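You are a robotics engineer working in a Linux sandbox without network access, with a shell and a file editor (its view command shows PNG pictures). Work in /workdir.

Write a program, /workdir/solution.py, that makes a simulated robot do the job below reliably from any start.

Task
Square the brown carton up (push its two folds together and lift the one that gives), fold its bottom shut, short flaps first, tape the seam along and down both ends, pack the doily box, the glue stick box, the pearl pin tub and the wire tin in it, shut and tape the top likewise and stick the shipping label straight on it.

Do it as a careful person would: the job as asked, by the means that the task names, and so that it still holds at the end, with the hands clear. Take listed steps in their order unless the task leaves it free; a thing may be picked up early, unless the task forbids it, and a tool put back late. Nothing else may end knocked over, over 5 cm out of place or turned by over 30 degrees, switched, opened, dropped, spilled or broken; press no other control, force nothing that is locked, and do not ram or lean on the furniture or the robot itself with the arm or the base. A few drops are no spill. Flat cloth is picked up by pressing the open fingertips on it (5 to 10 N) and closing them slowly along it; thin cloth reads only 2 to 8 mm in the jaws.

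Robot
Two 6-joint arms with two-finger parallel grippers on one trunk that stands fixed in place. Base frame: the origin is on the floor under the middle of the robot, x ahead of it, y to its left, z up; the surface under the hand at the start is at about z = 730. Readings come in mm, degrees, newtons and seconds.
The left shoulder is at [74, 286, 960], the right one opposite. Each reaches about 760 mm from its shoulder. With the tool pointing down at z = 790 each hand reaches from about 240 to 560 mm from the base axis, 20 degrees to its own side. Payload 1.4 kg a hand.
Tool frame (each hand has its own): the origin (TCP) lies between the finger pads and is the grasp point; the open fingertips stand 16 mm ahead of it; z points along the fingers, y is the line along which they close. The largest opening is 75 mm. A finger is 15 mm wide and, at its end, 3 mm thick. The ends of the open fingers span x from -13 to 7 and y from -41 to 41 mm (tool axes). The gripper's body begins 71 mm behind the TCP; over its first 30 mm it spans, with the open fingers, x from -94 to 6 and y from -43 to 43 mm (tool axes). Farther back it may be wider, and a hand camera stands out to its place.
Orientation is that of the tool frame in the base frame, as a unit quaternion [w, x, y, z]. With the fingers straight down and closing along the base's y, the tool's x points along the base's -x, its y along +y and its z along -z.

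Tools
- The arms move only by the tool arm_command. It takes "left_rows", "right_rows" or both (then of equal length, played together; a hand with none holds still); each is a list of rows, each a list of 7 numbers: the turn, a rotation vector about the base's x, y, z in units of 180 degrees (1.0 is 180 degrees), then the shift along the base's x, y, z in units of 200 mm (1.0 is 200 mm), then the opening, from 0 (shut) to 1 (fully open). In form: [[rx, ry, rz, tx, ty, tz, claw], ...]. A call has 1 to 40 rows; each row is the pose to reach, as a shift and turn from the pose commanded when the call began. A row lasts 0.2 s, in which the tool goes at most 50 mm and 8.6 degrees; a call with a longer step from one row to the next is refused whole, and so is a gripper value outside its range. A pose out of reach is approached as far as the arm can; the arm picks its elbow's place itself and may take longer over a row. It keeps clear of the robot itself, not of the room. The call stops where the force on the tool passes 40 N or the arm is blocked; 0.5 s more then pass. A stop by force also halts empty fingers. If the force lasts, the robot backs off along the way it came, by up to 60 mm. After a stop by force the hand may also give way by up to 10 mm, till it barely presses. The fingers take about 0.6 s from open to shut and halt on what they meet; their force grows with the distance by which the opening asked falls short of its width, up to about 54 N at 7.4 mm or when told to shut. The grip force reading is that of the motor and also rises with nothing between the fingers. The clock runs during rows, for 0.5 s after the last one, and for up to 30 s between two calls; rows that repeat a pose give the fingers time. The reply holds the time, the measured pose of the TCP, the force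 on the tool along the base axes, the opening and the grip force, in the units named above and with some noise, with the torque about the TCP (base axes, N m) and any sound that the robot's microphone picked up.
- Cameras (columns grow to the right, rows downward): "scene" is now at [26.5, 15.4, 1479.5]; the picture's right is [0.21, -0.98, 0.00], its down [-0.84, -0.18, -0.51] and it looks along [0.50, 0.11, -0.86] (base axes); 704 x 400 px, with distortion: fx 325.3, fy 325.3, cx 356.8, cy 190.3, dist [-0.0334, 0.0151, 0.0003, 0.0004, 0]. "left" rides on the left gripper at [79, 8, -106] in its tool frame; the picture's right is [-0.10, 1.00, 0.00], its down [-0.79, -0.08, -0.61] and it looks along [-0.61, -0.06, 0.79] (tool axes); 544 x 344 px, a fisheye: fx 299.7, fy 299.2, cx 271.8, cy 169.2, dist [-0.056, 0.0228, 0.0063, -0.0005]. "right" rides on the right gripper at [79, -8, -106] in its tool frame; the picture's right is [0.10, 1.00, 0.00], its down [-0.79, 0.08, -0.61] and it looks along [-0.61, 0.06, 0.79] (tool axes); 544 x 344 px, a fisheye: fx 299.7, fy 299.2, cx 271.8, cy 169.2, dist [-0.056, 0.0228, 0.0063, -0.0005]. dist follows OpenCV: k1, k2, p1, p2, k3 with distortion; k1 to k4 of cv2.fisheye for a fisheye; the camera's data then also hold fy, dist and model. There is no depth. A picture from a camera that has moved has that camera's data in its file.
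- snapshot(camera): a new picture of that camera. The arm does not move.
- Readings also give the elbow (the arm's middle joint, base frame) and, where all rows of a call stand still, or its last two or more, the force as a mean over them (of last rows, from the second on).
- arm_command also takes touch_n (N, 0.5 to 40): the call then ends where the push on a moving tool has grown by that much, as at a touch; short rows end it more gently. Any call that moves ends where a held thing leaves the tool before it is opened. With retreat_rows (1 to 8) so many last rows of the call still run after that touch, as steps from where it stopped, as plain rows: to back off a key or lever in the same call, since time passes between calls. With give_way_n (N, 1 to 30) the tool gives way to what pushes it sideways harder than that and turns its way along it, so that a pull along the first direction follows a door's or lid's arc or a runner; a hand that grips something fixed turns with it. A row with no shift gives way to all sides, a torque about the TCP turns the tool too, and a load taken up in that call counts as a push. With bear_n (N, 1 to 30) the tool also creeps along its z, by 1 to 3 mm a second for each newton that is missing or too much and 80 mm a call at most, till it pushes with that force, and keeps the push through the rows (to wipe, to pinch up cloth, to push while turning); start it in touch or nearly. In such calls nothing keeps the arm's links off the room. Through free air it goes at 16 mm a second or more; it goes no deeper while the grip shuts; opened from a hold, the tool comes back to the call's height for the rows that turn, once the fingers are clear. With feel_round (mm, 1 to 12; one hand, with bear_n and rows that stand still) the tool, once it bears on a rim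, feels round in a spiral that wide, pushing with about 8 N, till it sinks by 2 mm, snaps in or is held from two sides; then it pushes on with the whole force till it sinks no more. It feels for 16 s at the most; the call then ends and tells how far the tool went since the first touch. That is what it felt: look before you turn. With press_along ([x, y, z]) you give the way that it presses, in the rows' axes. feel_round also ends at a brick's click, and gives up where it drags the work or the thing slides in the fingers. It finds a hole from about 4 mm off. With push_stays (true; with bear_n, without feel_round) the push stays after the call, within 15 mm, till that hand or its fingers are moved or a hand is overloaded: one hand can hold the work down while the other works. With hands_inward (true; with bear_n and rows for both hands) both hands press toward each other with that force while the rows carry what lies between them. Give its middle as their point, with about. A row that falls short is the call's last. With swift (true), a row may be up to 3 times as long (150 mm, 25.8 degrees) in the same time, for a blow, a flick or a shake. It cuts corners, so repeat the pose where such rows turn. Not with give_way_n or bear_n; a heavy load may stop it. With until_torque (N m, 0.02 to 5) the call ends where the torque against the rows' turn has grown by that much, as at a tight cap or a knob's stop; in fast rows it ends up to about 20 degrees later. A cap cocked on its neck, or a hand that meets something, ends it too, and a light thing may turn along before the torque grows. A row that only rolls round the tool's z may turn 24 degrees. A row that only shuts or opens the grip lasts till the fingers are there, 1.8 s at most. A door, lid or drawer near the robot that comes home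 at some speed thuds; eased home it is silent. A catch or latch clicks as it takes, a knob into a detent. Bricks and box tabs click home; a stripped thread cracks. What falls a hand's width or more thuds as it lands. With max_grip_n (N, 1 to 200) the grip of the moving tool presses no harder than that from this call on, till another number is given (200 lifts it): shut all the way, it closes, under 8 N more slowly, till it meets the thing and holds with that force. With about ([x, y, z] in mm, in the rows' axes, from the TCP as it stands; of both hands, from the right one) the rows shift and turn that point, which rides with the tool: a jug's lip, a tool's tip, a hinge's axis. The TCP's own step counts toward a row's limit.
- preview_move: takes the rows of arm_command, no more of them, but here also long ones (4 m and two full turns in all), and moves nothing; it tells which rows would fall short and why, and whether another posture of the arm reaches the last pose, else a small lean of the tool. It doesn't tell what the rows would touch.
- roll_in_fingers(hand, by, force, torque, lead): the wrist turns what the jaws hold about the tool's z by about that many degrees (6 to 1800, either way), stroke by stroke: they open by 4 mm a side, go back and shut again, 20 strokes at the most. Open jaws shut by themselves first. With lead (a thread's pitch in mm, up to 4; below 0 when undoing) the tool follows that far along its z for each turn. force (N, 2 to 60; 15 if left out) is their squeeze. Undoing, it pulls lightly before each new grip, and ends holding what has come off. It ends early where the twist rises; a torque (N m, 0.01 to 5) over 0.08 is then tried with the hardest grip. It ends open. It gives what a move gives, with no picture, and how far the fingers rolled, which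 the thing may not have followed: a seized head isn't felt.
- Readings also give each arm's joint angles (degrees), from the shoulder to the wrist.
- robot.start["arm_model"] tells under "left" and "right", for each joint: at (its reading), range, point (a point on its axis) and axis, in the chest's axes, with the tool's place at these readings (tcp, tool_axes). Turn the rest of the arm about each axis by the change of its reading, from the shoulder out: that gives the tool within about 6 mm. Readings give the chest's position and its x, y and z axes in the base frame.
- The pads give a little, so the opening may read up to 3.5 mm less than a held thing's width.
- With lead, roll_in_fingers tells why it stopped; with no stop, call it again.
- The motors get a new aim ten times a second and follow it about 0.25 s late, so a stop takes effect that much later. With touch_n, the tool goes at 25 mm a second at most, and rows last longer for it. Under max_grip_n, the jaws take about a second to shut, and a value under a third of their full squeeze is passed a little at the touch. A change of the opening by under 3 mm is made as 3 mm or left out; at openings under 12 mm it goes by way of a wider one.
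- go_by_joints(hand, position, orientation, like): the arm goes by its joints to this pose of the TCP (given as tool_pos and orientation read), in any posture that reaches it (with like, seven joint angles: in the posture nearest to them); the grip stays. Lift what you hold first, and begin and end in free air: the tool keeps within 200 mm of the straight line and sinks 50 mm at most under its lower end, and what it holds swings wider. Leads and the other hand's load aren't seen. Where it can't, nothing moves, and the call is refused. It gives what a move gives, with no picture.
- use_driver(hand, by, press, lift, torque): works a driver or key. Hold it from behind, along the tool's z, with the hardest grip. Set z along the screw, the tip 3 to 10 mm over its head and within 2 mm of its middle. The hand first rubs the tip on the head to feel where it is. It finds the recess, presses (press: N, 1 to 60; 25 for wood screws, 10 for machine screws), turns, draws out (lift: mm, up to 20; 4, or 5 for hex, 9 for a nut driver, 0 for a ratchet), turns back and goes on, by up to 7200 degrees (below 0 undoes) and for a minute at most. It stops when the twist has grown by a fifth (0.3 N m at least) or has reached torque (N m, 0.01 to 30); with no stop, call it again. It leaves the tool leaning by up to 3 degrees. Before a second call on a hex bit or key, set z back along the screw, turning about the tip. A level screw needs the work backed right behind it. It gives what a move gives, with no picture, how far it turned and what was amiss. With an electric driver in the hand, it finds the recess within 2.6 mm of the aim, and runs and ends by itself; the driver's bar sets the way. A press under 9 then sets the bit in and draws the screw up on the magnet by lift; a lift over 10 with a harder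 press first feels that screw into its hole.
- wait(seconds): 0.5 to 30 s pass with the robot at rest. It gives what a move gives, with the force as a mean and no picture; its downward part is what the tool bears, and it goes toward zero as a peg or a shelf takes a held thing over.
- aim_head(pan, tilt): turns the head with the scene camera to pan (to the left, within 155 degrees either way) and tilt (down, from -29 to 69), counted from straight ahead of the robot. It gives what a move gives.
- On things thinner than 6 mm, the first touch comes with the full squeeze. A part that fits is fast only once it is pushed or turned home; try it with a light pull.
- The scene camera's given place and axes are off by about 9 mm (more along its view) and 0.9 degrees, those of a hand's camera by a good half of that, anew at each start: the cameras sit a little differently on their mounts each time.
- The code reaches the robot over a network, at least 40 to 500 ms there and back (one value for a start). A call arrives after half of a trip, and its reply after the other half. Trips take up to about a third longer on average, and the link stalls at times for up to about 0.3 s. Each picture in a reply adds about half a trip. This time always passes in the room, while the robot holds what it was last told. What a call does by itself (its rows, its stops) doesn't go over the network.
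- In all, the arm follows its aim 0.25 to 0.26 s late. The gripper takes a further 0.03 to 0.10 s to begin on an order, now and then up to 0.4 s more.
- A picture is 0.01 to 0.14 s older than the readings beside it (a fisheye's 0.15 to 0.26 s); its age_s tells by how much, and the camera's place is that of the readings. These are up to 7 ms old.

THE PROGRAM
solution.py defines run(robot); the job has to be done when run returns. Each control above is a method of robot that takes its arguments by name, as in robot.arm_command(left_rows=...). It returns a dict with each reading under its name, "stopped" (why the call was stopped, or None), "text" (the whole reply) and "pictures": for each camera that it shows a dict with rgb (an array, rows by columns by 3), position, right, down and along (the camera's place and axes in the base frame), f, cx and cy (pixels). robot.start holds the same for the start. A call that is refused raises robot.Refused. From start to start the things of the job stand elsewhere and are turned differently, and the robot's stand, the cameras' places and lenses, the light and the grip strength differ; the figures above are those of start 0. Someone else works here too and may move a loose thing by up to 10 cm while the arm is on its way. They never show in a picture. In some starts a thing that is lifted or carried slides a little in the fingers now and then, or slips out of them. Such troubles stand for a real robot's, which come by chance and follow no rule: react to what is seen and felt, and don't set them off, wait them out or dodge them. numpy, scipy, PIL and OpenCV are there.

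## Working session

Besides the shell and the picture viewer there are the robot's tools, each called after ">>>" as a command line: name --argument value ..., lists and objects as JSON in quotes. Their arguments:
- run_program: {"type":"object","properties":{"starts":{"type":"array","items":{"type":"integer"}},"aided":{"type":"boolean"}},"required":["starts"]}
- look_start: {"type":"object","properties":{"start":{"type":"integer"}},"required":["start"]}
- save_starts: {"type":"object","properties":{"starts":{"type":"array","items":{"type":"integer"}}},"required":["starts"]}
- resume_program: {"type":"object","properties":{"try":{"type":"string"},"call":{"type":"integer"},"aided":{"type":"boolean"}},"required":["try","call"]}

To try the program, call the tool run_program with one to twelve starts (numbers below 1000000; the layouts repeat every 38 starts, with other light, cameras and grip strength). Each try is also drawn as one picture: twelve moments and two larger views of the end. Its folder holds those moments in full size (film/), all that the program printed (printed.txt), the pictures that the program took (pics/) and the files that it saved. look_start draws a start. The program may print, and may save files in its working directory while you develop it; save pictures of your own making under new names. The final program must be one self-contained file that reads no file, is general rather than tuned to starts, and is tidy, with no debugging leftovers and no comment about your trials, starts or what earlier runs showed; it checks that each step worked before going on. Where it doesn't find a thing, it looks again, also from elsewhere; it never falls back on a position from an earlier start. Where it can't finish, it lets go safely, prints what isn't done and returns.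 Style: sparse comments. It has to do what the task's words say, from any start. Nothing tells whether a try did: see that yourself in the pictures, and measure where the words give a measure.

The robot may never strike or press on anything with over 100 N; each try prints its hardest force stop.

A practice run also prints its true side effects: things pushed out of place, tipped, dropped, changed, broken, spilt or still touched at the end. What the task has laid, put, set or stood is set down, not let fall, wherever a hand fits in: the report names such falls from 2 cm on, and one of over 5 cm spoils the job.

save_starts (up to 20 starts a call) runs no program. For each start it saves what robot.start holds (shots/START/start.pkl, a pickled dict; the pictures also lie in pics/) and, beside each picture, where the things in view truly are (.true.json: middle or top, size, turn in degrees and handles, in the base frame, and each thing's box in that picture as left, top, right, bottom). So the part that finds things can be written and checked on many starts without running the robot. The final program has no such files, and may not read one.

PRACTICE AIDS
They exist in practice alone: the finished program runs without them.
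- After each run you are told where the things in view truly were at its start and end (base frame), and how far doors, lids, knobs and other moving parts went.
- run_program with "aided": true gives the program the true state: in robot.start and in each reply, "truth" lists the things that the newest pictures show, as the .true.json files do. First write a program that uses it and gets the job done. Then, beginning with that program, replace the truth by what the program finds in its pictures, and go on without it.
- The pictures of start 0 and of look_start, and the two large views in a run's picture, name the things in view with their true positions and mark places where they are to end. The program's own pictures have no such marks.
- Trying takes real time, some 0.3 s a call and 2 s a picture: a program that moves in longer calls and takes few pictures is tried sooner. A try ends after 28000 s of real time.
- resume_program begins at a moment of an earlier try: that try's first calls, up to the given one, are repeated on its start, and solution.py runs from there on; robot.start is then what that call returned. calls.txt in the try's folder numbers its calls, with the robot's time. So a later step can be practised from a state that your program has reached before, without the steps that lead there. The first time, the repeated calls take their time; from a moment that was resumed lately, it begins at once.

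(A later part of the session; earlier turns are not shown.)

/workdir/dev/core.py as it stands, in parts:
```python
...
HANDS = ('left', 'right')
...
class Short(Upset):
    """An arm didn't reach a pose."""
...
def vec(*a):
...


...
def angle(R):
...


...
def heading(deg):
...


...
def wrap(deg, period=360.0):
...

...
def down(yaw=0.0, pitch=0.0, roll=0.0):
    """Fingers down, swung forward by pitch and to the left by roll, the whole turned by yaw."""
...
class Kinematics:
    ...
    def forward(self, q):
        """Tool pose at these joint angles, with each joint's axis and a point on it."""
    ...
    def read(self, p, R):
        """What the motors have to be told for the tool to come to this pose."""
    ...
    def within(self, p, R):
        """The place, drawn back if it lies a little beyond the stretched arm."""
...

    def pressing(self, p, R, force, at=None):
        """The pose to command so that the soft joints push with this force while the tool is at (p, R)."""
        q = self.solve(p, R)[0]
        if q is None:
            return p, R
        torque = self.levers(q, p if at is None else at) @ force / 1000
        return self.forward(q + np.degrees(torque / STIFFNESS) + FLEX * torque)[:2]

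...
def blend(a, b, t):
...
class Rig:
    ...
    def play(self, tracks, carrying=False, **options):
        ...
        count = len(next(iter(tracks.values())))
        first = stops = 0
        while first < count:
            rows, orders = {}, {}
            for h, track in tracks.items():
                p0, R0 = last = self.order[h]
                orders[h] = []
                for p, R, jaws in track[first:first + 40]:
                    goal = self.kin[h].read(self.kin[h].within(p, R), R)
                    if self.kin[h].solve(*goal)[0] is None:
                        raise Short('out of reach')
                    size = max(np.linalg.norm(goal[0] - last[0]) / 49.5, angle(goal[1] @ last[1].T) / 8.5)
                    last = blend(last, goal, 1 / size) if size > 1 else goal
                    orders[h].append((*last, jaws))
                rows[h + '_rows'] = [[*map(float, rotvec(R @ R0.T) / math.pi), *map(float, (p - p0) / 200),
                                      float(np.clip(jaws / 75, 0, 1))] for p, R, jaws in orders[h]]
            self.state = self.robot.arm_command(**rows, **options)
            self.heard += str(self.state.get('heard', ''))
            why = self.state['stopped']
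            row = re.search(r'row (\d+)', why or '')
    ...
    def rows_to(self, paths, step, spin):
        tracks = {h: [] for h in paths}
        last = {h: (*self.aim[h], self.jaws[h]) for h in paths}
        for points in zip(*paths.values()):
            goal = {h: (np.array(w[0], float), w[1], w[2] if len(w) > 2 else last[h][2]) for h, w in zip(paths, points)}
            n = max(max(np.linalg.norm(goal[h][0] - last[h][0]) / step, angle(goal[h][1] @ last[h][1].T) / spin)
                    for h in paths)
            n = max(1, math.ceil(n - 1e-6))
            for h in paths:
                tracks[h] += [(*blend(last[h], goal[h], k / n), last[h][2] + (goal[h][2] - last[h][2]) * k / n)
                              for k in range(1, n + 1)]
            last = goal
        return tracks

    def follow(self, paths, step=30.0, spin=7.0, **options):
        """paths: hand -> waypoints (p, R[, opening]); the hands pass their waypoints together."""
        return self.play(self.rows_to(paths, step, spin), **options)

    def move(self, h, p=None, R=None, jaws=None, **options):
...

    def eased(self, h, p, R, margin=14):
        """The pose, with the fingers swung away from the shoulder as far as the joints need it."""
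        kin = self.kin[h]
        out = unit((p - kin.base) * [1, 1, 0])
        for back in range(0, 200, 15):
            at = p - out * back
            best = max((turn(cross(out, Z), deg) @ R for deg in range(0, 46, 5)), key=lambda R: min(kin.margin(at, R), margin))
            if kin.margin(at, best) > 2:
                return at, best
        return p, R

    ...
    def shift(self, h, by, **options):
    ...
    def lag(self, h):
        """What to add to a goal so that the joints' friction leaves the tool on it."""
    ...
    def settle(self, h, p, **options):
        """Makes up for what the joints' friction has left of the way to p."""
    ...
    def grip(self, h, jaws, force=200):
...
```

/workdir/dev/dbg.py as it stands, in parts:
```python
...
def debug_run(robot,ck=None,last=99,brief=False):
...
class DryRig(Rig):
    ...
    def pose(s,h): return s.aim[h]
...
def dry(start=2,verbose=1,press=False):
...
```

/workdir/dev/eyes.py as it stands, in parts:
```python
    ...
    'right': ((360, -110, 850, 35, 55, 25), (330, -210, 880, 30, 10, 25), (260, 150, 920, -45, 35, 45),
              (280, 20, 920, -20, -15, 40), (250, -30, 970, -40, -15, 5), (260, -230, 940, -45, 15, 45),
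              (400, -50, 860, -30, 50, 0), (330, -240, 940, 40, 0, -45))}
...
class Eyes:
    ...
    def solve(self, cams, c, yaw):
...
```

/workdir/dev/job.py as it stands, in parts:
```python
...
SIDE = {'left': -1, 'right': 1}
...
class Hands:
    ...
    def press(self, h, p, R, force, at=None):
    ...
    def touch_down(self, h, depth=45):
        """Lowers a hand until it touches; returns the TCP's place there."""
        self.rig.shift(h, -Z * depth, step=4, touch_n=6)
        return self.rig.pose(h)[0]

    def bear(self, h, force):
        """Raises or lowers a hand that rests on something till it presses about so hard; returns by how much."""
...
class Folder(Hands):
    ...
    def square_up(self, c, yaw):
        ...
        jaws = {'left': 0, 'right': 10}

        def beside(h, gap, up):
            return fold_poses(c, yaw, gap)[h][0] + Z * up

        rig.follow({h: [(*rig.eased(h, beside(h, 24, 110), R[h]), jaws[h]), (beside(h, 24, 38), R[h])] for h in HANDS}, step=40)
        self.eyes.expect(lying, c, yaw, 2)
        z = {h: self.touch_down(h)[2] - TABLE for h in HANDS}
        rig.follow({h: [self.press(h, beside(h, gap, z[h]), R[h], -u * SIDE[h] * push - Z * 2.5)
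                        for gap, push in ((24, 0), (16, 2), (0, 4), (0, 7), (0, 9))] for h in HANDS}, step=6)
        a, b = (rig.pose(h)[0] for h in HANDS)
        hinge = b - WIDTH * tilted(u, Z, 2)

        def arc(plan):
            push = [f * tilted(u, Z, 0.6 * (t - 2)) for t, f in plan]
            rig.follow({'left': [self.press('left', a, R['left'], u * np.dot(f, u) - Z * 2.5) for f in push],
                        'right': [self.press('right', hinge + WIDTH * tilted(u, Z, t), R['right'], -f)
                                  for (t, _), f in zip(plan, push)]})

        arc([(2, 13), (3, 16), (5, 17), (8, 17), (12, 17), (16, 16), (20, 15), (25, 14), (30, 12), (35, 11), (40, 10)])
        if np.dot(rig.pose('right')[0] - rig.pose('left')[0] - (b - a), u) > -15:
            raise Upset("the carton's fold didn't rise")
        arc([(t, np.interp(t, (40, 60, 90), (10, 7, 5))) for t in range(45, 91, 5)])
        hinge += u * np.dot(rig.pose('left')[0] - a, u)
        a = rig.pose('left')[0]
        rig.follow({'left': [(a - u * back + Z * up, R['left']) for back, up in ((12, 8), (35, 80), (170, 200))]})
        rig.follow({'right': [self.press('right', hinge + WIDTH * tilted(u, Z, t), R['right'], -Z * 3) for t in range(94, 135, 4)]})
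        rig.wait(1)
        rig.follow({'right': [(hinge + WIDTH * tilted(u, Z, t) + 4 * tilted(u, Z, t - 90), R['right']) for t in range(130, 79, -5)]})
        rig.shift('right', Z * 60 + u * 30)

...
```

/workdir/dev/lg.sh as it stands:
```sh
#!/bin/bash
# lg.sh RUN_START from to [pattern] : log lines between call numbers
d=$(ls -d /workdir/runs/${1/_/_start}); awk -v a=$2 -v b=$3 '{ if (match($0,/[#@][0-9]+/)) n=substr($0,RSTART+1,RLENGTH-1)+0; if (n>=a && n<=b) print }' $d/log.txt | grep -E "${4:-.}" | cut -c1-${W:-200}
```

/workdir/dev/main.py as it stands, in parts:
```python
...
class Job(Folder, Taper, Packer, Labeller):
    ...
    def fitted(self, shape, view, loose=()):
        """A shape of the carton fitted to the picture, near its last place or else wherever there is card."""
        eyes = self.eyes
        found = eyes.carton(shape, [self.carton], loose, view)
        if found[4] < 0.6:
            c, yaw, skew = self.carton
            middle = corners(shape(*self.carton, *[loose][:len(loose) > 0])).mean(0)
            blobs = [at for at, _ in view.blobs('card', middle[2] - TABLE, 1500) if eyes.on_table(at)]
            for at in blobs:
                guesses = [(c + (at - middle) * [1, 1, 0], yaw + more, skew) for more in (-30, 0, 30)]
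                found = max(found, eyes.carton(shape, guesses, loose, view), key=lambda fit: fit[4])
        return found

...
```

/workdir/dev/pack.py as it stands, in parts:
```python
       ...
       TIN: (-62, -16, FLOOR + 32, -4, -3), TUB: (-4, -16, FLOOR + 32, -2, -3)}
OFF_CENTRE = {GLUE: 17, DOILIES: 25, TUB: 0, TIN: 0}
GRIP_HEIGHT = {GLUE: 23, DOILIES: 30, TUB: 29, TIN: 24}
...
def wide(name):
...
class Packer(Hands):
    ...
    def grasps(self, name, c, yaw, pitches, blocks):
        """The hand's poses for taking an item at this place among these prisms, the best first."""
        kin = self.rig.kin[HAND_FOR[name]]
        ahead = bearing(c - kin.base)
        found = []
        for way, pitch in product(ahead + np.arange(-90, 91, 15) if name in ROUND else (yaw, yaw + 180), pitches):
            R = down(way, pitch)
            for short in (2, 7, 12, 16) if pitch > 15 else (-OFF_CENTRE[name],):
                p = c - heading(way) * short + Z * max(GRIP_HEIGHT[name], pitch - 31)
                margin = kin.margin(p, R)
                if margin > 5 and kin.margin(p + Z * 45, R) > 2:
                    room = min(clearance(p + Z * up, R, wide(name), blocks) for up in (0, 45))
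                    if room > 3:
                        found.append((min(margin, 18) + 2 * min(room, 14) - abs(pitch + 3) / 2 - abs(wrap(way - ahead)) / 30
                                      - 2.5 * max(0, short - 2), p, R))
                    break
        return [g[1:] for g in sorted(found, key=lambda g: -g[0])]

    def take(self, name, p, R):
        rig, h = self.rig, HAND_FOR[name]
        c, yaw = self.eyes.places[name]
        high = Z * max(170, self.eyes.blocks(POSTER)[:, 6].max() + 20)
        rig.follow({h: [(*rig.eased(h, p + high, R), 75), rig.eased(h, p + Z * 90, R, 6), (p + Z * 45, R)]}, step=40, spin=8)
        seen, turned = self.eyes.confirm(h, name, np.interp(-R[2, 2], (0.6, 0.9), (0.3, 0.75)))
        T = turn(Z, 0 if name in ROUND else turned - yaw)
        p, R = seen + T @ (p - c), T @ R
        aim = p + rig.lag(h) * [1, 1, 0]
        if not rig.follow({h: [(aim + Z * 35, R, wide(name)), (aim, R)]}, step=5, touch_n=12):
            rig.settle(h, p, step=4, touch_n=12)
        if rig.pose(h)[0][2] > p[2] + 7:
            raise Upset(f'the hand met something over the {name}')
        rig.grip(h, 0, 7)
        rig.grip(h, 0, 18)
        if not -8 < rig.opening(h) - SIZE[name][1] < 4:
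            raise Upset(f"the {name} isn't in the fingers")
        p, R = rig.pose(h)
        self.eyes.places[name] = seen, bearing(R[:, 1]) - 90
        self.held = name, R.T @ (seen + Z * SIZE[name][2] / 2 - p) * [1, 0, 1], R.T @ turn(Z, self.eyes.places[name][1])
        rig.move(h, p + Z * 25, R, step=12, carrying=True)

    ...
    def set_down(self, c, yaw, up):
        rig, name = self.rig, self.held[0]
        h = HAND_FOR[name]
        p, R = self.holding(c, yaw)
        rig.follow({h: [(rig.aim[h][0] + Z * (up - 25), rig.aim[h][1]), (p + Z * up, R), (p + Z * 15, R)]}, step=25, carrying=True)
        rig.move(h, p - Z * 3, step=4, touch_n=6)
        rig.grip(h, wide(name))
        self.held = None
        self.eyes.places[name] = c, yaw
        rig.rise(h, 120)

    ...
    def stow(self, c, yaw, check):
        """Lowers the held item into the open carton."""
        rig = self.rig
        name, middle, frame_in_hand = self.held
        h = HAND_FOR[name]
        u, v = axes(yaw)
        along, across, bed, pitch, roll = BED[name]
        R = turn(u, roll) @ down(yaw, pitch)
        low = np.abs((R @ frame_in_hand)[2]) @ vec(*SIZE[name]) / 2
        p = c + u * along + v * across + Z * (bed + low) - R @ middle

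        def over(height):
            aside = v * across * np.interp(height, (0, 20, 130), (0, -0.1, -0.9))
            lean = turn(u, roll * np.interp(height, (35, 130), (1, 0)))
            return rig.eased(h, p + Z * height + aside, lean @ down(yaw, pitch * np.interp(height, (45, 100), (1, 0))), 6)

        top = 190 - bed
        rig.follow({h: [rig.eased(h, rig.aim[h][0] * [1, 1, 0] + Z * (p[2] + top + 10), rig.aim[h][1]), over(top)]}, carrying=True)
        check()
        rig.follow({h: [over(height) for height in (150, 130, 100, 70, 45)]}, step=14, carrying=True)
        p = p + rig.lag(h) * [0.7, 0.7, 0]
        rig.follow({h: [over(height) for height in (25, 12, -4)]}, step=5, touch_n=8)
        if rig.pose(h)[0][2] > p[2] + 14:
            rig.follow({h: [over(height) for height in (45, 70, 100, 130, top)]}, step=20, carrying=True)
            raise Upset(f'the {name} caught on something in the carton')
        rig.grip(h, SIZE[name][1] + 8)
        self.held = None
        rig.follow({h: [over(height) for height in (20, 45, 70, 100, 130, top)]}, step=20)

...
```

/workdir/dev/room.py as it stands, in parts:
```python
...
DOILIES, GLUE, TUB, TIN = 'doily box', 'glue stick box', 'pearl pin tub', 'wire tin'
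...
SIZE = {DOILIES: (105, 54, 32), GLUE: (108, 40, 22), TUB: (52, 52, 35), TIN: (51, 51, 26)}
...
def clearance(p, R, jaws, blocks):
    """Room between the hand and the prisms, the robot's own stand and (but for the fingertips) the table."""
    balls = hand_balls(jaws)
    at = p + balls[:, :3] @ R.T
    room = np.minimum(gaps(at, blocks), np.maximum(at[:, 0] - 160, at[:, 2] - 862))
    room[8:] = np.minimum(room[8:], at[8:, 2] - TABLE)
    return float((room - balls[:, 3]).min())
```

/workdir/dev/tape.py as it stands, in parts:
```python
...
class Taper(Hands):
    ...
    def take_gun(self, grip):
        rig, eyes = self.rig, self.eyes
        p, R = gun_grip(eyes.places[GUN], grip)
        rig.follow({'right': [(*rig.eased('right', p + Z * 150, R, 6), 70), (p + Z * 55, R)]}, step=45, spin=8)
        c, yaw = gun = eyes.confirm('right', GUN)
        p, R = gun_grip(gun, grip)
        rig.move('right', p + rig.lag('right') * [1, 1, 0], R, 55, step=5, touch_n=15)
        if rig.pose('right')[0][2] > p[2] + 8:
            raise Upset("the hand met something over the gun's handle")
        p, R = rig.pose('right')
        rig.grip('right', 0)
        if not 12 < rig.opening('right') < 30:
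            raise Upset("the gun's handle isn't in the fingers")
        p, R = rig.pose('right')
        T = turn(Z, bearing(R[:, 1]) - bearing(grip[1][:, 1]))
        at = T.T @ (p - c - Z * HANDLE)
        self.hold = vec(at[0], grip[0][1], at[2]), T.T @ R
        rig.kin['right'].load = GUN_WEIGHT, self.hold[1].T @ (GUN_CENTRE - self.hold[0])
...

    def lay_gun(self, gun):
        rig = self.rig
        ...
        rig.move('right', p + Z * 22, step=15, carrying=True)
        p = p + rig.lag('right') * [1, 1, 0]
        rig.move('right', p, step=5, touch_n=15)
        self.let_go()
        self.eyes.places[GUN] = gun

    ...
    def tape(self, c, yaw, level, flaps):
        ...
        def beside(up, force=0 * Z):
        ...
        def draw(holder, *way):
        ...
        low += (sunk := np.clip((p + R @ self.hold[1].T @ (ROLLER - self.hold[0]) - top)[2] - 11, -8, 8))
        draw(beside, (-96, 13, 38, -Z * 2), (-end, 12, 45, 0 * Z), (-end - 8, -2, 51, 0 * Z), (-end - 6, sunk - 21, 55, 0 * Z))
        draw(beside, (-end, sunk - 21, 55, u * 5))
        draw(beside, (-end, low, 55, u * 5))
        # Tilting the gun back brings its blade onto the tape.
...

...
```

```bash
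cd /workdir/dev; W=220 ./lg.sh 100_6 60 100 'square|slide|carton|expect|!!|touch_down' | head -50; echo; W=220 ./lg.sh 100_10 60 110 'square_up|arc|touch_down|!!' | head -30
```

```text
@61 locate flat carton worth 0.98 [ 426.2 -135.3  -78.2] err [ -1.8 -17.3] 0.8 0.1s
@62 locate flat carton worth 0.97 [ 429.4 -117.9  -77.5] err [1.4 0.1] 1.5 0.1s
== 1 squaring the carton up call 62 t85 | c[428, -118, 732] y-79 t0 lw=2
@63 carton [ 428.6 -116.1] -78.3 skew 2.0 [] agree 0.86 err [0.6 1.9] 0.7 0.0 | c[428, -118, 732] y-79 t0 lw=2 0.1s
  #78 slide_flat:93<square:126  L [426.7 -77.9 789.2] F[ 0.2 -0.6  0.7] o0.0 R [ 474.  -293.6  781.5] F[-3.5  1.2  0.6] o0.0   
@79 expect [ 0.  -0.4  0. ] c[428, -118, 732] y-79 t0 lw=2
  #80 touch_down:51<slide_flat:95 {'touch_n': 6} L [425.1 -78.6 765.2] F[ 2.1 -0.2  0. ] o0.0  stopped in row 9 (left hand): touch [line] 
  #81 touch_down:51<slide_flat:95 {'touch_n': 6} R [ 474.4 -293.9  760. ] F[-2.4  0.6  0.5] o0.0  stopped in row 9 (right hand): touch [line] 
  #82 slide_flat:102<square:126  L [383.4  15.7 761.3] F[ 3.6 -3.8  5.4] o0.0 R [ 389.6 -205.1  758.6] F[1.3 0.6 0.3] o0.0   
  #83 slide_flat:103<square:126  L [382.1  13.1 789. ] F[-0.5 -0.5 -0.9] o0.0 R [ 389.6 -203.6  791.3] F[ 0.5  0.  -1.2] o0.0   
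  #84 home:74<square:128  L [ 284.7  408.1 1004.8] F[ 0.2 -0.4 -0.6] o0.0 R [ 270.3 -434.1  999.9] F[ 1.4 -2.1  1.2] o0.0   
@85 carton [382.8 -32.2] -85.2 skew 2.0 [] agree 0.87 err [-0.2  1.8] 0.8 0.0 | c[383, -34, 732] y-86 t0 lw=2 0.1s
  #87 square_up:115<square:123  L [368.8  98.6 777.4] F[-2.2  0.   1.1] o0.0 R [ 403.9 -303.7  774.6] F[ 0.7 -0.6 -1.1] o9.8   
@88 expect [ 0.2  0.  -0.2] c[383, -34, 732] y-86 t0 lw=2
  #89 touch_down:51<square_up:117 {'touch_n': 6} L [365.8  98.  754.1] F[ 1.7  0.6 -0.1] o0.0  stopped in row 9 (left hand): touch [line] 
  #90 touch_down:51<square_up:117 {'touch_n': 6} R [ 404.  -303.2  750.7] F[ 1.8 -0.9  1. ] o9.8  stopped in row 9 (right hand): touch [line] 
  #91 square_up:118<square:123  L [367.2  74.3 755.1] F[-1.3 13.1  4.9] o0.0 R [ 401.6 -276.9  752.7] F[  2.  -11.    1.6] o9.0   
  #92 arc:125<square_up:129  L [365.9  74.  755.1] F[-1.2 10.7  3.7] o0.0 R [ 400.  -245.   838.1] F[ 2.2 -9.7  4.9] o9.0   
  #93 arc:125<square_up:132  L [365.5  75.1 754.3] F[2.7 8.  8.3] o0.0 R [ 391.4 -142.3  885.4] F[ 3.1 -2.5 -0.2] o9.4   
  #94 square_up:135<square:123  L [353.  244.4 949.2] F[-0.1  0.1 -1.1] o0.0   
  #95 square_up:136<square:123  R [383.5 -50.9 843.4] F[ 0.9 -0.6  1.5] o9.8   
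  #96 square_up:137<square:123 {'seconds': 1} L [353.3 244.5 949.4] F[0.9 0.1 0. ] o0.0 R [383.4 -50.9 843.4] F[-0.4 -0.9  0.7] o9.8   
  #97 square_up:138<square:123  R [ 391.9 -168.3  886.5] F[1.4 0.7 0.2] o9.8   
  #98 square_up:139<square:123  R [ 395.4 -197.   945.4] F[ 2.   0.3 -1. ] o9.8   
  #99 home:74<square:128  L [ 282.8  407.7 1005.2] F[1.5 0.5 0.8] o0.0 R [ 270.7 -431.7 1000. ] F[0.7 0.2 0.8] o9.8   
@100 carton [360.2  56. ] 7.3 skew 100.2 [] agree 0.05 err [29.4  4.2] -87.7 -48.2 | c[363, 116, 749] y-85 t10 lw=32 0.1s
@100 carton [  621.9 -1064.5] -115.2 skew 86.0 [] agree 0.00 err [  291.1 -1116.4] -30.2 -62.4 | c[363, 116, 749] y-85 t10 lw=32 0.2s
@100 carton [332.7  75.4] -49.7 skew 71.6 [] agree -0.21 err [ 1.9 23.5] 35.3 -76.8 | c[363, 116, 749] y-85 t10 lw=32 0.1s
!! #100 Stuck the carton doesn't lie as it should square:114<attempt:14
STUCK in 1 squaring the carton up c[363, 116, 749] y-85 t10 lw=32

  #80 touch_down:51<slide_flat:95 {'touch_n': 6} L [343.4  31.  751.8] F[ 2.1 -0.2  0.5] o0.0  stopped in row 9 (left hand): touch [line] 
  #81 touch_down:51<slide_flat:95 {'touch_n': 6} R [ 446.5 -174.   757.8] F[1.5 0.  1.4] o0.0  stopped in row 9 (right hand): touch [line] 
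  #87 square_up:115<square:123  L [354.  117.8 766.6] F[-1.  -0.2  0.4] o0.0 R [ 405.8 -284.9  770.9] F[ 0.  -0.9  0.6] o10.1   
  #89 touch_down:51<square_up:117 {'touch_n': 6} L [354.  117.6 760.8] F[ 0.8  0.4 -0.1] o0.0  stopped in row 3 (left hand): touch [line] 
  #90 touch_down:51<square_up:117 {'touch_n': 6} R [ 405.3 -283.6  750.4] F[ 2.4 -1.9  1.3] o10.1  stopped in row 8 (right hand): touch [line] 
  #91 square_up:118<square:123  L [358.4  98.8 760.5] F[ 1.1 -0.6 -0.1] o0.0 R [ 404.1 -278.3  749.9] F[-2.6 -0.6  1.1] o10.1  stopped in row 8 (right hand): the force on the tool passed its limit at 40 N (the readings a
!! #91 Upset stopped in row 8 (right hand): the force on the tool passed its limit at 40 N (the readings are from after the square_up:118<square:123
  #97 square_up:115<square:123  L [354.3 116.6 763.2] F[ 0.  -0.9  0.6] o0.0 R [ 408.6 -283.1  769.5] F[0.2 0.5 1.2] o9.9   {'stops so far': '1, the hardest at 40 N'}
  #99 touch_down:51<square_up:117 {'touch_n': 6} L [353.4 116.3 740. ] F[-0.4  0.3 -0.9] o0.0  stopped in row 9 (left hand): touch [line] {'stops so far': '1, the hardest at 40 N'}
  #100 touch_down:51<square_up:117 {'touch_n': 6} R [ 408.4 -282.1  750.5] F[1.  0.  0.4] o9.9  stopped in row 8 (right hand): touch [line] {'stops so far': '1, the hardest at 40 N'}
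  #101 square_up:118<square:123  L [351.8 109.8 740.9] F[-2.   0.4  1.5] o0.0 R [ 404.7 -260.9  750. ] F[ 0.4 -0.4  0. ] o9.9  stopped in row 8 (left hand): the force on the tool passed its limit at 40 N (the readings ar
!! #101 Upset stopped in row 8 (left hand): the force on the tool passed its limit at 40 N (the readings are from after the  square_up:118<square:123
  #109 touch_down:51<slide_flat:95 {'touch_n': 6} L [376.1  52.7 752.4] F[1.1 0.7 1.3] o0.0  stopped in row 8 (left hand): touch [line] {'stops so far': '2, the hardest at 40 N'}
  #110 touch_down:51<slide_flat:95 {'touch_n': 6} R [ 401.1 -177.5  757.9] F[1.3 0.4 2.1] o0.0  stopped in row 8 (right hand): touch [line] {'stops so far': '2, the hardest at 40 N'}
```

```bash
cd /workdir/dev; W=200 ./lg.sh 100_10 62 125 '^@|!!|take|set_down' | head -60; python3 see.py 2 1 100_10:85,88,98,106
```

```text
@62 locate flat carton worth 0.97 [356.  -20.1 -62.5] err [ 4.  -4.1] 0.5 (old) 0.1s
@62 locate tape gun worth 0.85 [ 483.8 -450.9   21. ] err [-1.2 -2.9] 0.0 0.4s
@62 locate shipping label worth 0.99 [499.4 230.8 -94.1] err [ 5.4 -2.2] -0.1 0.2s
@62 locate doily box worth 0.97 [330.6 184.6 140.6] err [ 4.6 -0.4] -1.4 0.0s
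@62 locate glue stick box worth 0.91 [ 268.8  297.9 -101.9] err [ 6.8 -0.1] -0.9 0.1s
@62 locate pearl pin tub worth 0.88 [ 583.1 -240.3    0. ] err [ 2.1 -4.3] 0.0 0.0s
@62 locate wire tin worth 0.84 [ 684.7 -319.7    0. ] err [ 2.7 -6.7] 0.0 0.0s
@63 carton [355.8 -18.6] -63.1 skew 2.0 [] agree 0.86 err [ 3.8 -2.6] -0.1 0.0 | c[352, -16, 732] y-63 t0 lw=2 0.1s
@63 squaring_place (array([368., -20., 730.]), -82.0) 0.1s
@64 locate doily box worth 0.97 [330.7 184.7 140.8] err [ 4.7 -0.3] -1.2 0.0s
@64 locate glue stick box worth 0.91 [ 268.9  298.  -102.1] err [ 6.9 -0. ] -1.1 0.1s
@64 locate pearl pin tub worth 0.88 [ 583.1 -240.3    0. ] err [ 2.1 -4.3] 0.0 0.0s
@64 locate wire tin worth 0.84 [ 684.7 -319.7    0. ] err [ 2.7 -6.7] 0.0 0.0s
@65 locate doily box worth 0.97 [330.6 184.6 140.6] err [ 4.6 -0.4] -1.4 0.1s
  #66 take:41<relocate:124  L [347.  175.6 808.8] F[-0.3  0.2  1.3] o74.9   
@68 confirm doily box  err [ 3.7 -0.4] -1.4
  #69 take:46<relocate:124 {'touch_n': 12} L [345.3 175.5 764.9] F[-1.3  0.3 -0.1] o74.9   
  #70 take:50<relocate:124 {'max_grip_n': 7} L [345.8 175.3 764. ] F[-0.8 -0.5  0.2] o53.3   
  #71 take:51<relocate:124 {'max_grip_n': 18} L [345.8 175.3 764. ] F[-0.5  1.  -0.6] o52.8   
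  #72 take:57<relocate:124  L [346.1 174.9 788. ] F[ 2.5 -1.3 -1.8] o52.8   
@72 spot (array([380., 304., 730.]), 60.73383271122561, 25) 0.1s
  #73 set_down:107<relocate:126  L [386.2 325.  777. ] F[-0.4  0.9  1. ] o52.8   
  #74 set_down:108<relocate:126 {'touch_n': 6} L [386.7 325.7 760.5] F[-0.9 -0.6  1.9] o52.8   
  #75 set_down:109<relocate:126 {'max_grip_n': 200} L [386.6 325.5 759.4] F[-0.3  0.3  0.1] o74.9   
  #76 set_down:112<relocate:126  L [386.1 326.2 878.6] F[ 0.3  0.2 -1.5] o74.9   
@79 expect [ 0.  -0.2 -0.3] c[352, -16, 732] y-63 t0 lw=2
@85 carton [374.2 -18.8] -82.9 skew 2.0 [] agree 0.87 err [ 3.2 -1.8] 0.1 0.0 | c[371, -17, 732] y-83 t0 lw=2 0.1s
@85 squaring_place (array([368., -20., 730.]), -82.0) 0.1s
@86 locate doily box worth 0.95 [ 382.4  306.2 -119.7] err [ 7.4 -0.8] -0.7 0.1s
@86 locate glue stick box worth 0.91 [ 268.9  298.1 -101.9] err [6.9 0.1] -0.9 0.0s
@86 locate pearl pin tub worth 0.88 [ 583.4 -240.4    0. ] err [ 2.4 -4.4] 0.0 0.0s
@86 locate wire tin worth 0.84 [ 684.9 -319.7    0. ] err [ 2.9 -6.7] 0.0 0.0s
@88 expect [ 0.2  0.  -0.5] c[371, -17, 732] y-83 t0 lw=2
!! #91 Upset stopped in row 8 (right hand): the force on the tool passed its limit at 40 N (the readings are from after the square_up:118<square:123
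@95 carton [374.8 -18.8] -82.9 skew 2.0 [] agree 0.87 err [ 3.8 -1.8] 0.1 0.0 | c[371, -17, 732] y-83 t0 lw=2 0.0s
@95 squaring_place (array([368., -20., 730.]), -82.0) 0.1s
@96 locate doily box worth 0.95 [ 382.2  306.1 -119.5] err [ 7.2 -0.9] -0.5 0.1s
@96 locate glue stick box worth 0.91 [ 269.   298.2 -101.9] err [7.  0.2] -0.9 0.0s
@96 locate pearl pin tub worth 0.88 [ 583.2 -240.4    0. ] err [ 2.2 -4.4] 0.0 0.0s
@96 locate wire tin worth 0.84 [ 685.1 -319.7    0. ] err [ 3.1 -6.7] 0.0 0.0s
@98 expect [-0.2  0.  -0.6] c[371, -17, 732] y-83 t0 lw=2
!! #101 Upset stopped in row 8 (left hand): the force on the tool passed its limit at 40 N (the readings are from after the  square_up:118<square:123
@105 carton [372.5   0.5] -83.4 skew 2.0 [] agree 0.87 err [ 2.5 -1.5] -0.4 0.0 | c[370, 2, 732] y-83 t0 lw=2 0.1s
@105 squaring_place (array([368., -20., 730.]), -82.0) 0.1s
@106 locate doily box worth 0.95 [ 382.1  306.  -119.5] err [ 7.1 -1. ] -0.5 0.1s
@106 locate glue stick box worth 0.91 [ 269.2  298.1 -101.3] err [7.2 0.1] -0.3 0.1s
@106 locate pearl pin tub worth 0.88 [ 583.4 -240.4    0. ] err [ 2.4 -4.4] 0.0 0.0s
@106 locate wire tin worth 0.84 [ 686.1 -320.1    0. ] err [ 4.1 -7.1] 0.0 0.0s
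@108 expect [0.4 0.2 0.1] c[370, 2, 732] y-83 t0 lw=2
@114 carton [367.5 -15.5] -81.8 skew 2.0 [] agree 0.87 err [ 2.5 -1.5] -0.8 0.0 | c[365, -14, 732] y-81 t0 lw=2 0.1s
@114 squaring_place (array([368., -20., 730.]), -82.0) 0.1s
@115 locate doily box worth 0.95 [ 382.6  306.1 -119.5] err [ 7.6 -0.9] -0.5 0.1s
@115 locate glue stick box worth 0.91 [ 268.9  298.1 -101.9] err [6.9 0.1] -0.9 0.0s
@115 locate pearl pin tub worth 0.88 [ 583.5 -240.3    0. ] err [ 2.5 -4.3] 0.0 0.0s
@115 locate wire tin worth 0.84 [ 685.1 -319.7    0. ] err [ 3.1 -6.7] 0.0 0.0s
@117 expect [-0.2  0.   0. ] c[365, -14, 732] y-81 t0 lw=2
!! #120 Upset stopped in row 9 (left hand): the force on the tool passed its limit at 48 N (the readings are from after the  square_up:118<square:123
@124 carton [366.2  -1.5] -82.8 skew 2.0 [] agree 0.87 err [ 3.2 -1.5] -0.8 0.0 | c[363, 0, 732] y-82 t0 lw=2 0.1s
@124 squaring_place (array([368., -20., 730.]), -82.0) 0.1s
@125 locate doily box worth 0.95 [ 382.1  305.9 -119.5] err [ 7.1 -1.1] -0.5 0.1s
(800, 1408, 3)
```

View /workdir/tmp/a.png

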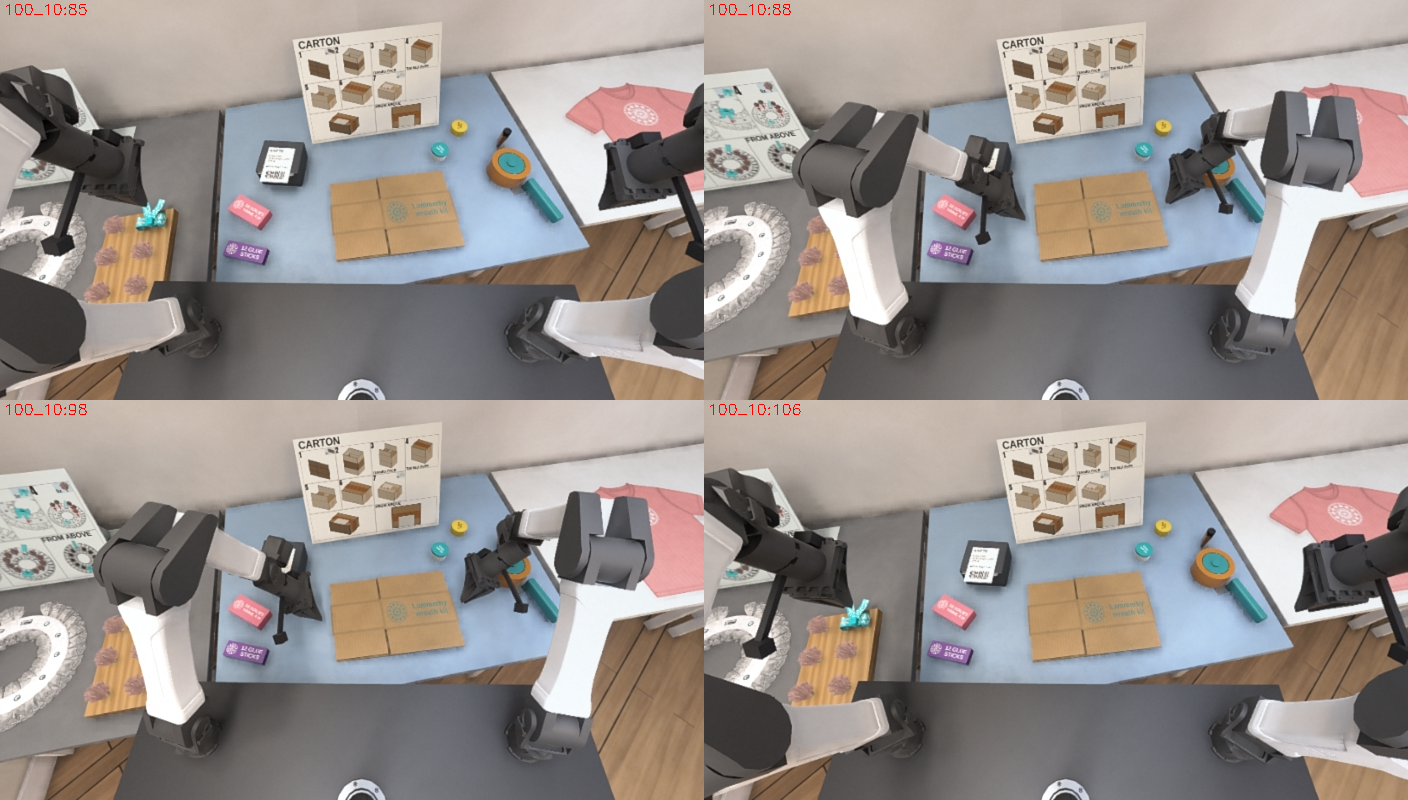

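```bash
cd /workdir/dev; cp -r /workdir/dev /workdir/dev_bak_100; python3 - <<'EOF'
import re
def sub(f,a,b,n=1):
    s=open(f).read(); assert s.count(a)>=1,(f,a); assert n!=1 or s.count(a)==1,(f,a,s.count(a)); open(f,'w').write(s.replace(a,b))
# 1 clamp
sub('core.py','''    def pressing(self, p, R, force, at=None):''','''    def order(self, p, R):
        """What to tell the motors for a pose; the tool is turned as far as the wrist's stops need it."""
        p, R = self.read(self.within(p, R), R)
        for _ in range(8):
            q = self.solve(p, R)[0]
            if q is None:
                raise Short('out of reach')
            allowed = np.r_[q[:3], np.clip(q[3:], self.range[3:, 0] + 1.5, self.range[3:, 1] - 1.5)]
            if np.abs(allowed - q).max() < 0.5:
                break
            R = self.forward(allowed)[1]
        return p, R

    def between(self, a, b, t):
        """A pose on the way from a to b; a wide turn takes the way of the joints, which keeps it off their stops."""
        p, R = blend(a, b, t)
        if angle(b[1] @ a[1].T) > 90:
            first, last = self.solve(*a[:2])[0], self.solve(*b[:2])[0]
            if first is not None and last is not None:
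                R = self.forward(first + (last - first) * t)[1]
        return p, R

    def pressing(self, p, R, force, at=None):''')
sub('core.py','''                    goal = self.kin[h].read(self.kin[h].within(p, R), R)
                    if self.kin[h].solve(*goal)[0] is None:
                        raise Short('out of reach')
''','''                    goal = self.kin[h].order(p, R)
''')
sub('core.py','''            n = max(max(np.linalg.norm(goal[h][0] - last[h][0]) / step, angle(goal[h][1] @ last[h][1].T) / spin)
                    for h in paths)
            n = max(1, math.ceil(n - 1e-6))
            for h in paths:
                tracks[h] += [(*blend(last[h], goal[h], k / n), last[h][2] + (goal[h][2] - last[h][2]) * k / n)
                              for k in range(1, n + 1)]
''','''            n = 1
            for h in paths:
                halfway = self.kin[h].between(last[h], goal[h], 0.5)[1]
                turned = angle(halfway @ last[h][1].T) + angle(goal[h][1] @ halfway.T)
                n = max(n, math.ceil(max(np.linalg.norm(goal[h][0] - last[h][0]) / step, turned / spin) - 1e-6))
            for h in paths:
                tracks[h] += [(*self.kin[h].between(last[h], goal[h], k / n), last[h][2] + (goal[h][2] - last[h][2]) * k / n)
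                              for k in range(1, n + 1)]
''')
sub('core.py','''    def eased(self, h, p, R, margin=14):''','''    def feel(self, h, path, force, near, step=5.0):
        """Follows a path till the tool touches. Friction can feign a touch, so one not near the end has to repeat itself."""
        for _ in range(4):
            was = self.pose(h)[0]
            touched = self.follow({h: path}, step=step, touch_n=force)
            at = self.pose(h)[0]
            if not touched or at[2] - path[-1][0][2] < near or np.linalg.norm(at - was) < 2.5:
                break
            path = path[-1:]
        return touched

    def eased(self, h, p, R, margin=14):''')
# 3
sub('room.py','np.maximum(at[:, 0] - 160, at[:, 2] - 862)','np.maximum(at[:, 0] - 172, at[:, 2] - 872)')
sub('eyes.py','(260, -230, 940, -45, 15, 45)','(285, -230, 940, -45, 15, 45)')
# 4
sub('job.py','''        self.rig.shift(h, -Z * depth, step=4, touch_n=6)
''','''        p, R = self.rig.aim[h]
        self.rig.feel(h, [(p - Z * depth, R)], 6, 30, 4)
''')
sub('job.py','''        rig.follow({h: [self.press(h, beside(h, gap, z[h]), R[h], -u * SIDE[h] * push - Z * 2.5)
                        for gap, push in ((24, 0), (16, 2), (0, 4), (0, 7), (0, 9))] for h in HANDS}, step=6)
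''','''        way = ((26, 3, 0, 0), (24, 3, 0, 0), (4, 3, 0, 0), (0, 1, 2, 0), (0, 0, 4, 1.5), (0, 0, 7, 2.5), (0, 0, 9, 2.5))
        rig.follow({h: [self.press(h, beside(h, gap, z[h] + up), R[h], -u * SIDE[h] * push - Z * weight)
                        for gap, up, push, weight in way] for h in HANDS}, step=6)
''')
sub('job.py','''        hinge += u * np.dot(rig.pose('left')[0] - a, u)
''','''        hinge += u * np.dot(rig.pose('left')[0] - a, u) + Z * self.bear('right', 6)
''')
# 5
sub('tape.py','''        rig.move('right', p + rig.lag('right') * [1, 1, 0], R, 55, step=5, touch_n=15)
        if''','''        if not rig.feel('right', [(p + rig.lag('right') * [1, 1, 0], R, 55)], 15, 8):
            rig.settle('right', p, step=4, touch_n=15)
        if''')
sub('tape.py','''        p, R = rig.pose('right')
        rig.grip('right', 0)
''','''        rig.grip('right', 0)
''')
sub('tape.py','''        p = p + rig.lag('right') * [1, 1, 0]
        rig.move('right', p, step=5, touch_n=15)
''','''        rig.feel('right', [(p + rig.lag('right') * [1, 1, 0], R)], 15, 8)
''')
# 6
sub('tape.py','''        draw(beside, (-96, 13, 38, -Z * 2), (-end, 12, 45, 0 * Z), (-end - 8, -2, 51, 0 * Z), (-end - 6, sunk - 21, 55, 0 * Z))
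        draw(beside, (-end, sunk - 21, 55, u * 5))
''','''        draw(beside, (-96, 13, 36, -Z * 5), (-106, 13, 41, -Z * 4), (-end - 3, 12, 46, 0 * Z), (-end - 12, -2, 51, 0 * Z),
             (-end - 8, sunk - 21, 55, 0 * Z))
        draw(beside, (-end, sunk - 21, 55, u * 5))
''')
# 7
sub('pack.py',"OFF_CENTRE = {GLUE: 17, DOILIES: 25, TUB: 0, TIN: 0}","OFF_CENTRE = {GLUE: (17, 6, -5), DOILIES: (25,), TUB: (0,), TIN: (0,)}")
sub('pack.py','''            for short in (2, 7, 12, 16) if pitch > 15 else (-OFF_CENTRE[name],):
                p = c - heading(way) * short + Z * max(GRIP_HEIGHT[name], pitch - 31)
                margin = kin.margin(p, R)
                if margin > 5 and kin.margin(p + Z * 45, R) > 2:
                    room = min(clearance(p + Z * up, R, wide(name), blocks) for up in (0, 45))
                    if room > 3:
                        found.append((min(margin, 18) + 2 * min(room, 14) - abs(pitch + 3) / 2 - abs(wrap(way - ahead)) / 30
                                      - 2.5 * max(0, short - 2), p, R))
                    break
''','''            offsets = (-2, -7, -12, -16) if pitch > 15 else OFF_CENTRE[name]
            for off in offsets:
                p = c + heading(way) * off + Z * max(GRIP_HEIGHT[name], pitch - 31)
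                margin = kin.margin(p, R)
                if margin > 5 and kin.margin(p + Z * 45, R) > 2:
                    room = min(clearance(p + Z * up, R, wide(name), blocks) for up in (0, 45))
                    if room > 3:
                        found.append((min(margin, 18) + 2 * min(room, 14) - abs(pitch + 3) / 2 - abs(wrap(way - ahead)) / 30
                                      - (2.5 if pitch > 15 else 1) * (offsets[0] - off), p, R))
                        break
''')
sub('pack.py','''        low = np.abs((R @ frame_in_hand)[2]) @ vec(*SIZE[name]) / 2
''','''        along += OFF_CENTRE[name][0] - np.clip(-np.dot(frame_in_hand[:, 0], middle), min(OFF_CENTRE[name]), OFF_CENTRE[name][0])
        low = np.abs((R @ frame_in_hand)[2]) @ vec(*SIZE[name]) / 2
''')
sub('pack.py','''        if not rig.follow({h: [(aim + Z * 35, R, wide(name)), (aim, R)]}, step=5, touch_n=12):''','''        if not rig.feel(h, [(aim + Z * 35, R, wide(name)), (aim, R, wide(name))], 12, 7):''')
sub('pack.py','''        rig.move(h, p - Z * 3, step=4, touch_n=6)''','''        rig.feel(h, [(p - Z * 3, R)], 6, 9, 4)''')
sub('pack.py','''        rig.follow({h: [over(height) for height in (25, 12, -4)]}, step=5, touch_n=8)''','''        rig.feel(h, [over(height) for height in (25, 12, -4)], 8, 16)''')
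sub('main.py','''                guesses = [(c + (at - middle) * [1, 1, 0], yaw + more, skew) for more in (-30, 0, 30)]
''','''                guesses = [(c + (at - middle) * [1, 1, 0], yaw + more, skew) for more in (-30, 0, 30)]
                guesses += [(c, yaw, other) for other in (2, 30, 80) if shape is lying]
''')
EOF
cat > ../solution.py <<'EOF'
import sys; sys.path.insert(0,'/workdir/dev')
from dbg import *
def run(robot): debug_run(robot,brief=True)
EOF
python3 -c "
from dbg import *
job=dry(2,1)
import time; t=time.time()
k=job.rig.kin['right']
print(k.order(vec(400,-200,900),down(0,10)), time.time()-t)
print(k.between((vec(400,-200,900),down(-100,10)),(vec(400,-200,900),down(100,10)),0.5))
"
```

```text
(array([ 400.9, -199.7,  902.3]), array([[-1. , -0. ,  0.2],
       [ 0. ,  1. ,  0. ],
       [-0.2,  0. , -1. ]])) 0.0016925334930419922
(array([ 400., -200.,  900.]), array([[-1.,  0., -0.],
       [ 0.,  1.,  0.],
       [ 0., -0., -1.]]))
```

```bash
cd /workdir/dev; sed -i 's/def order(self, p, R):/def command(self, p, R):/; s/self.kin\[h\].order(p, R)/self.kin[h].command(p, R)/' core.py; grep -n "command(" core.py
```

```text
194:    def command(self, p, R):
351:                    goal = self.kin[h].command(p, R)
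357:            self.state = self.robot.arm_command(**rows, **options)
```

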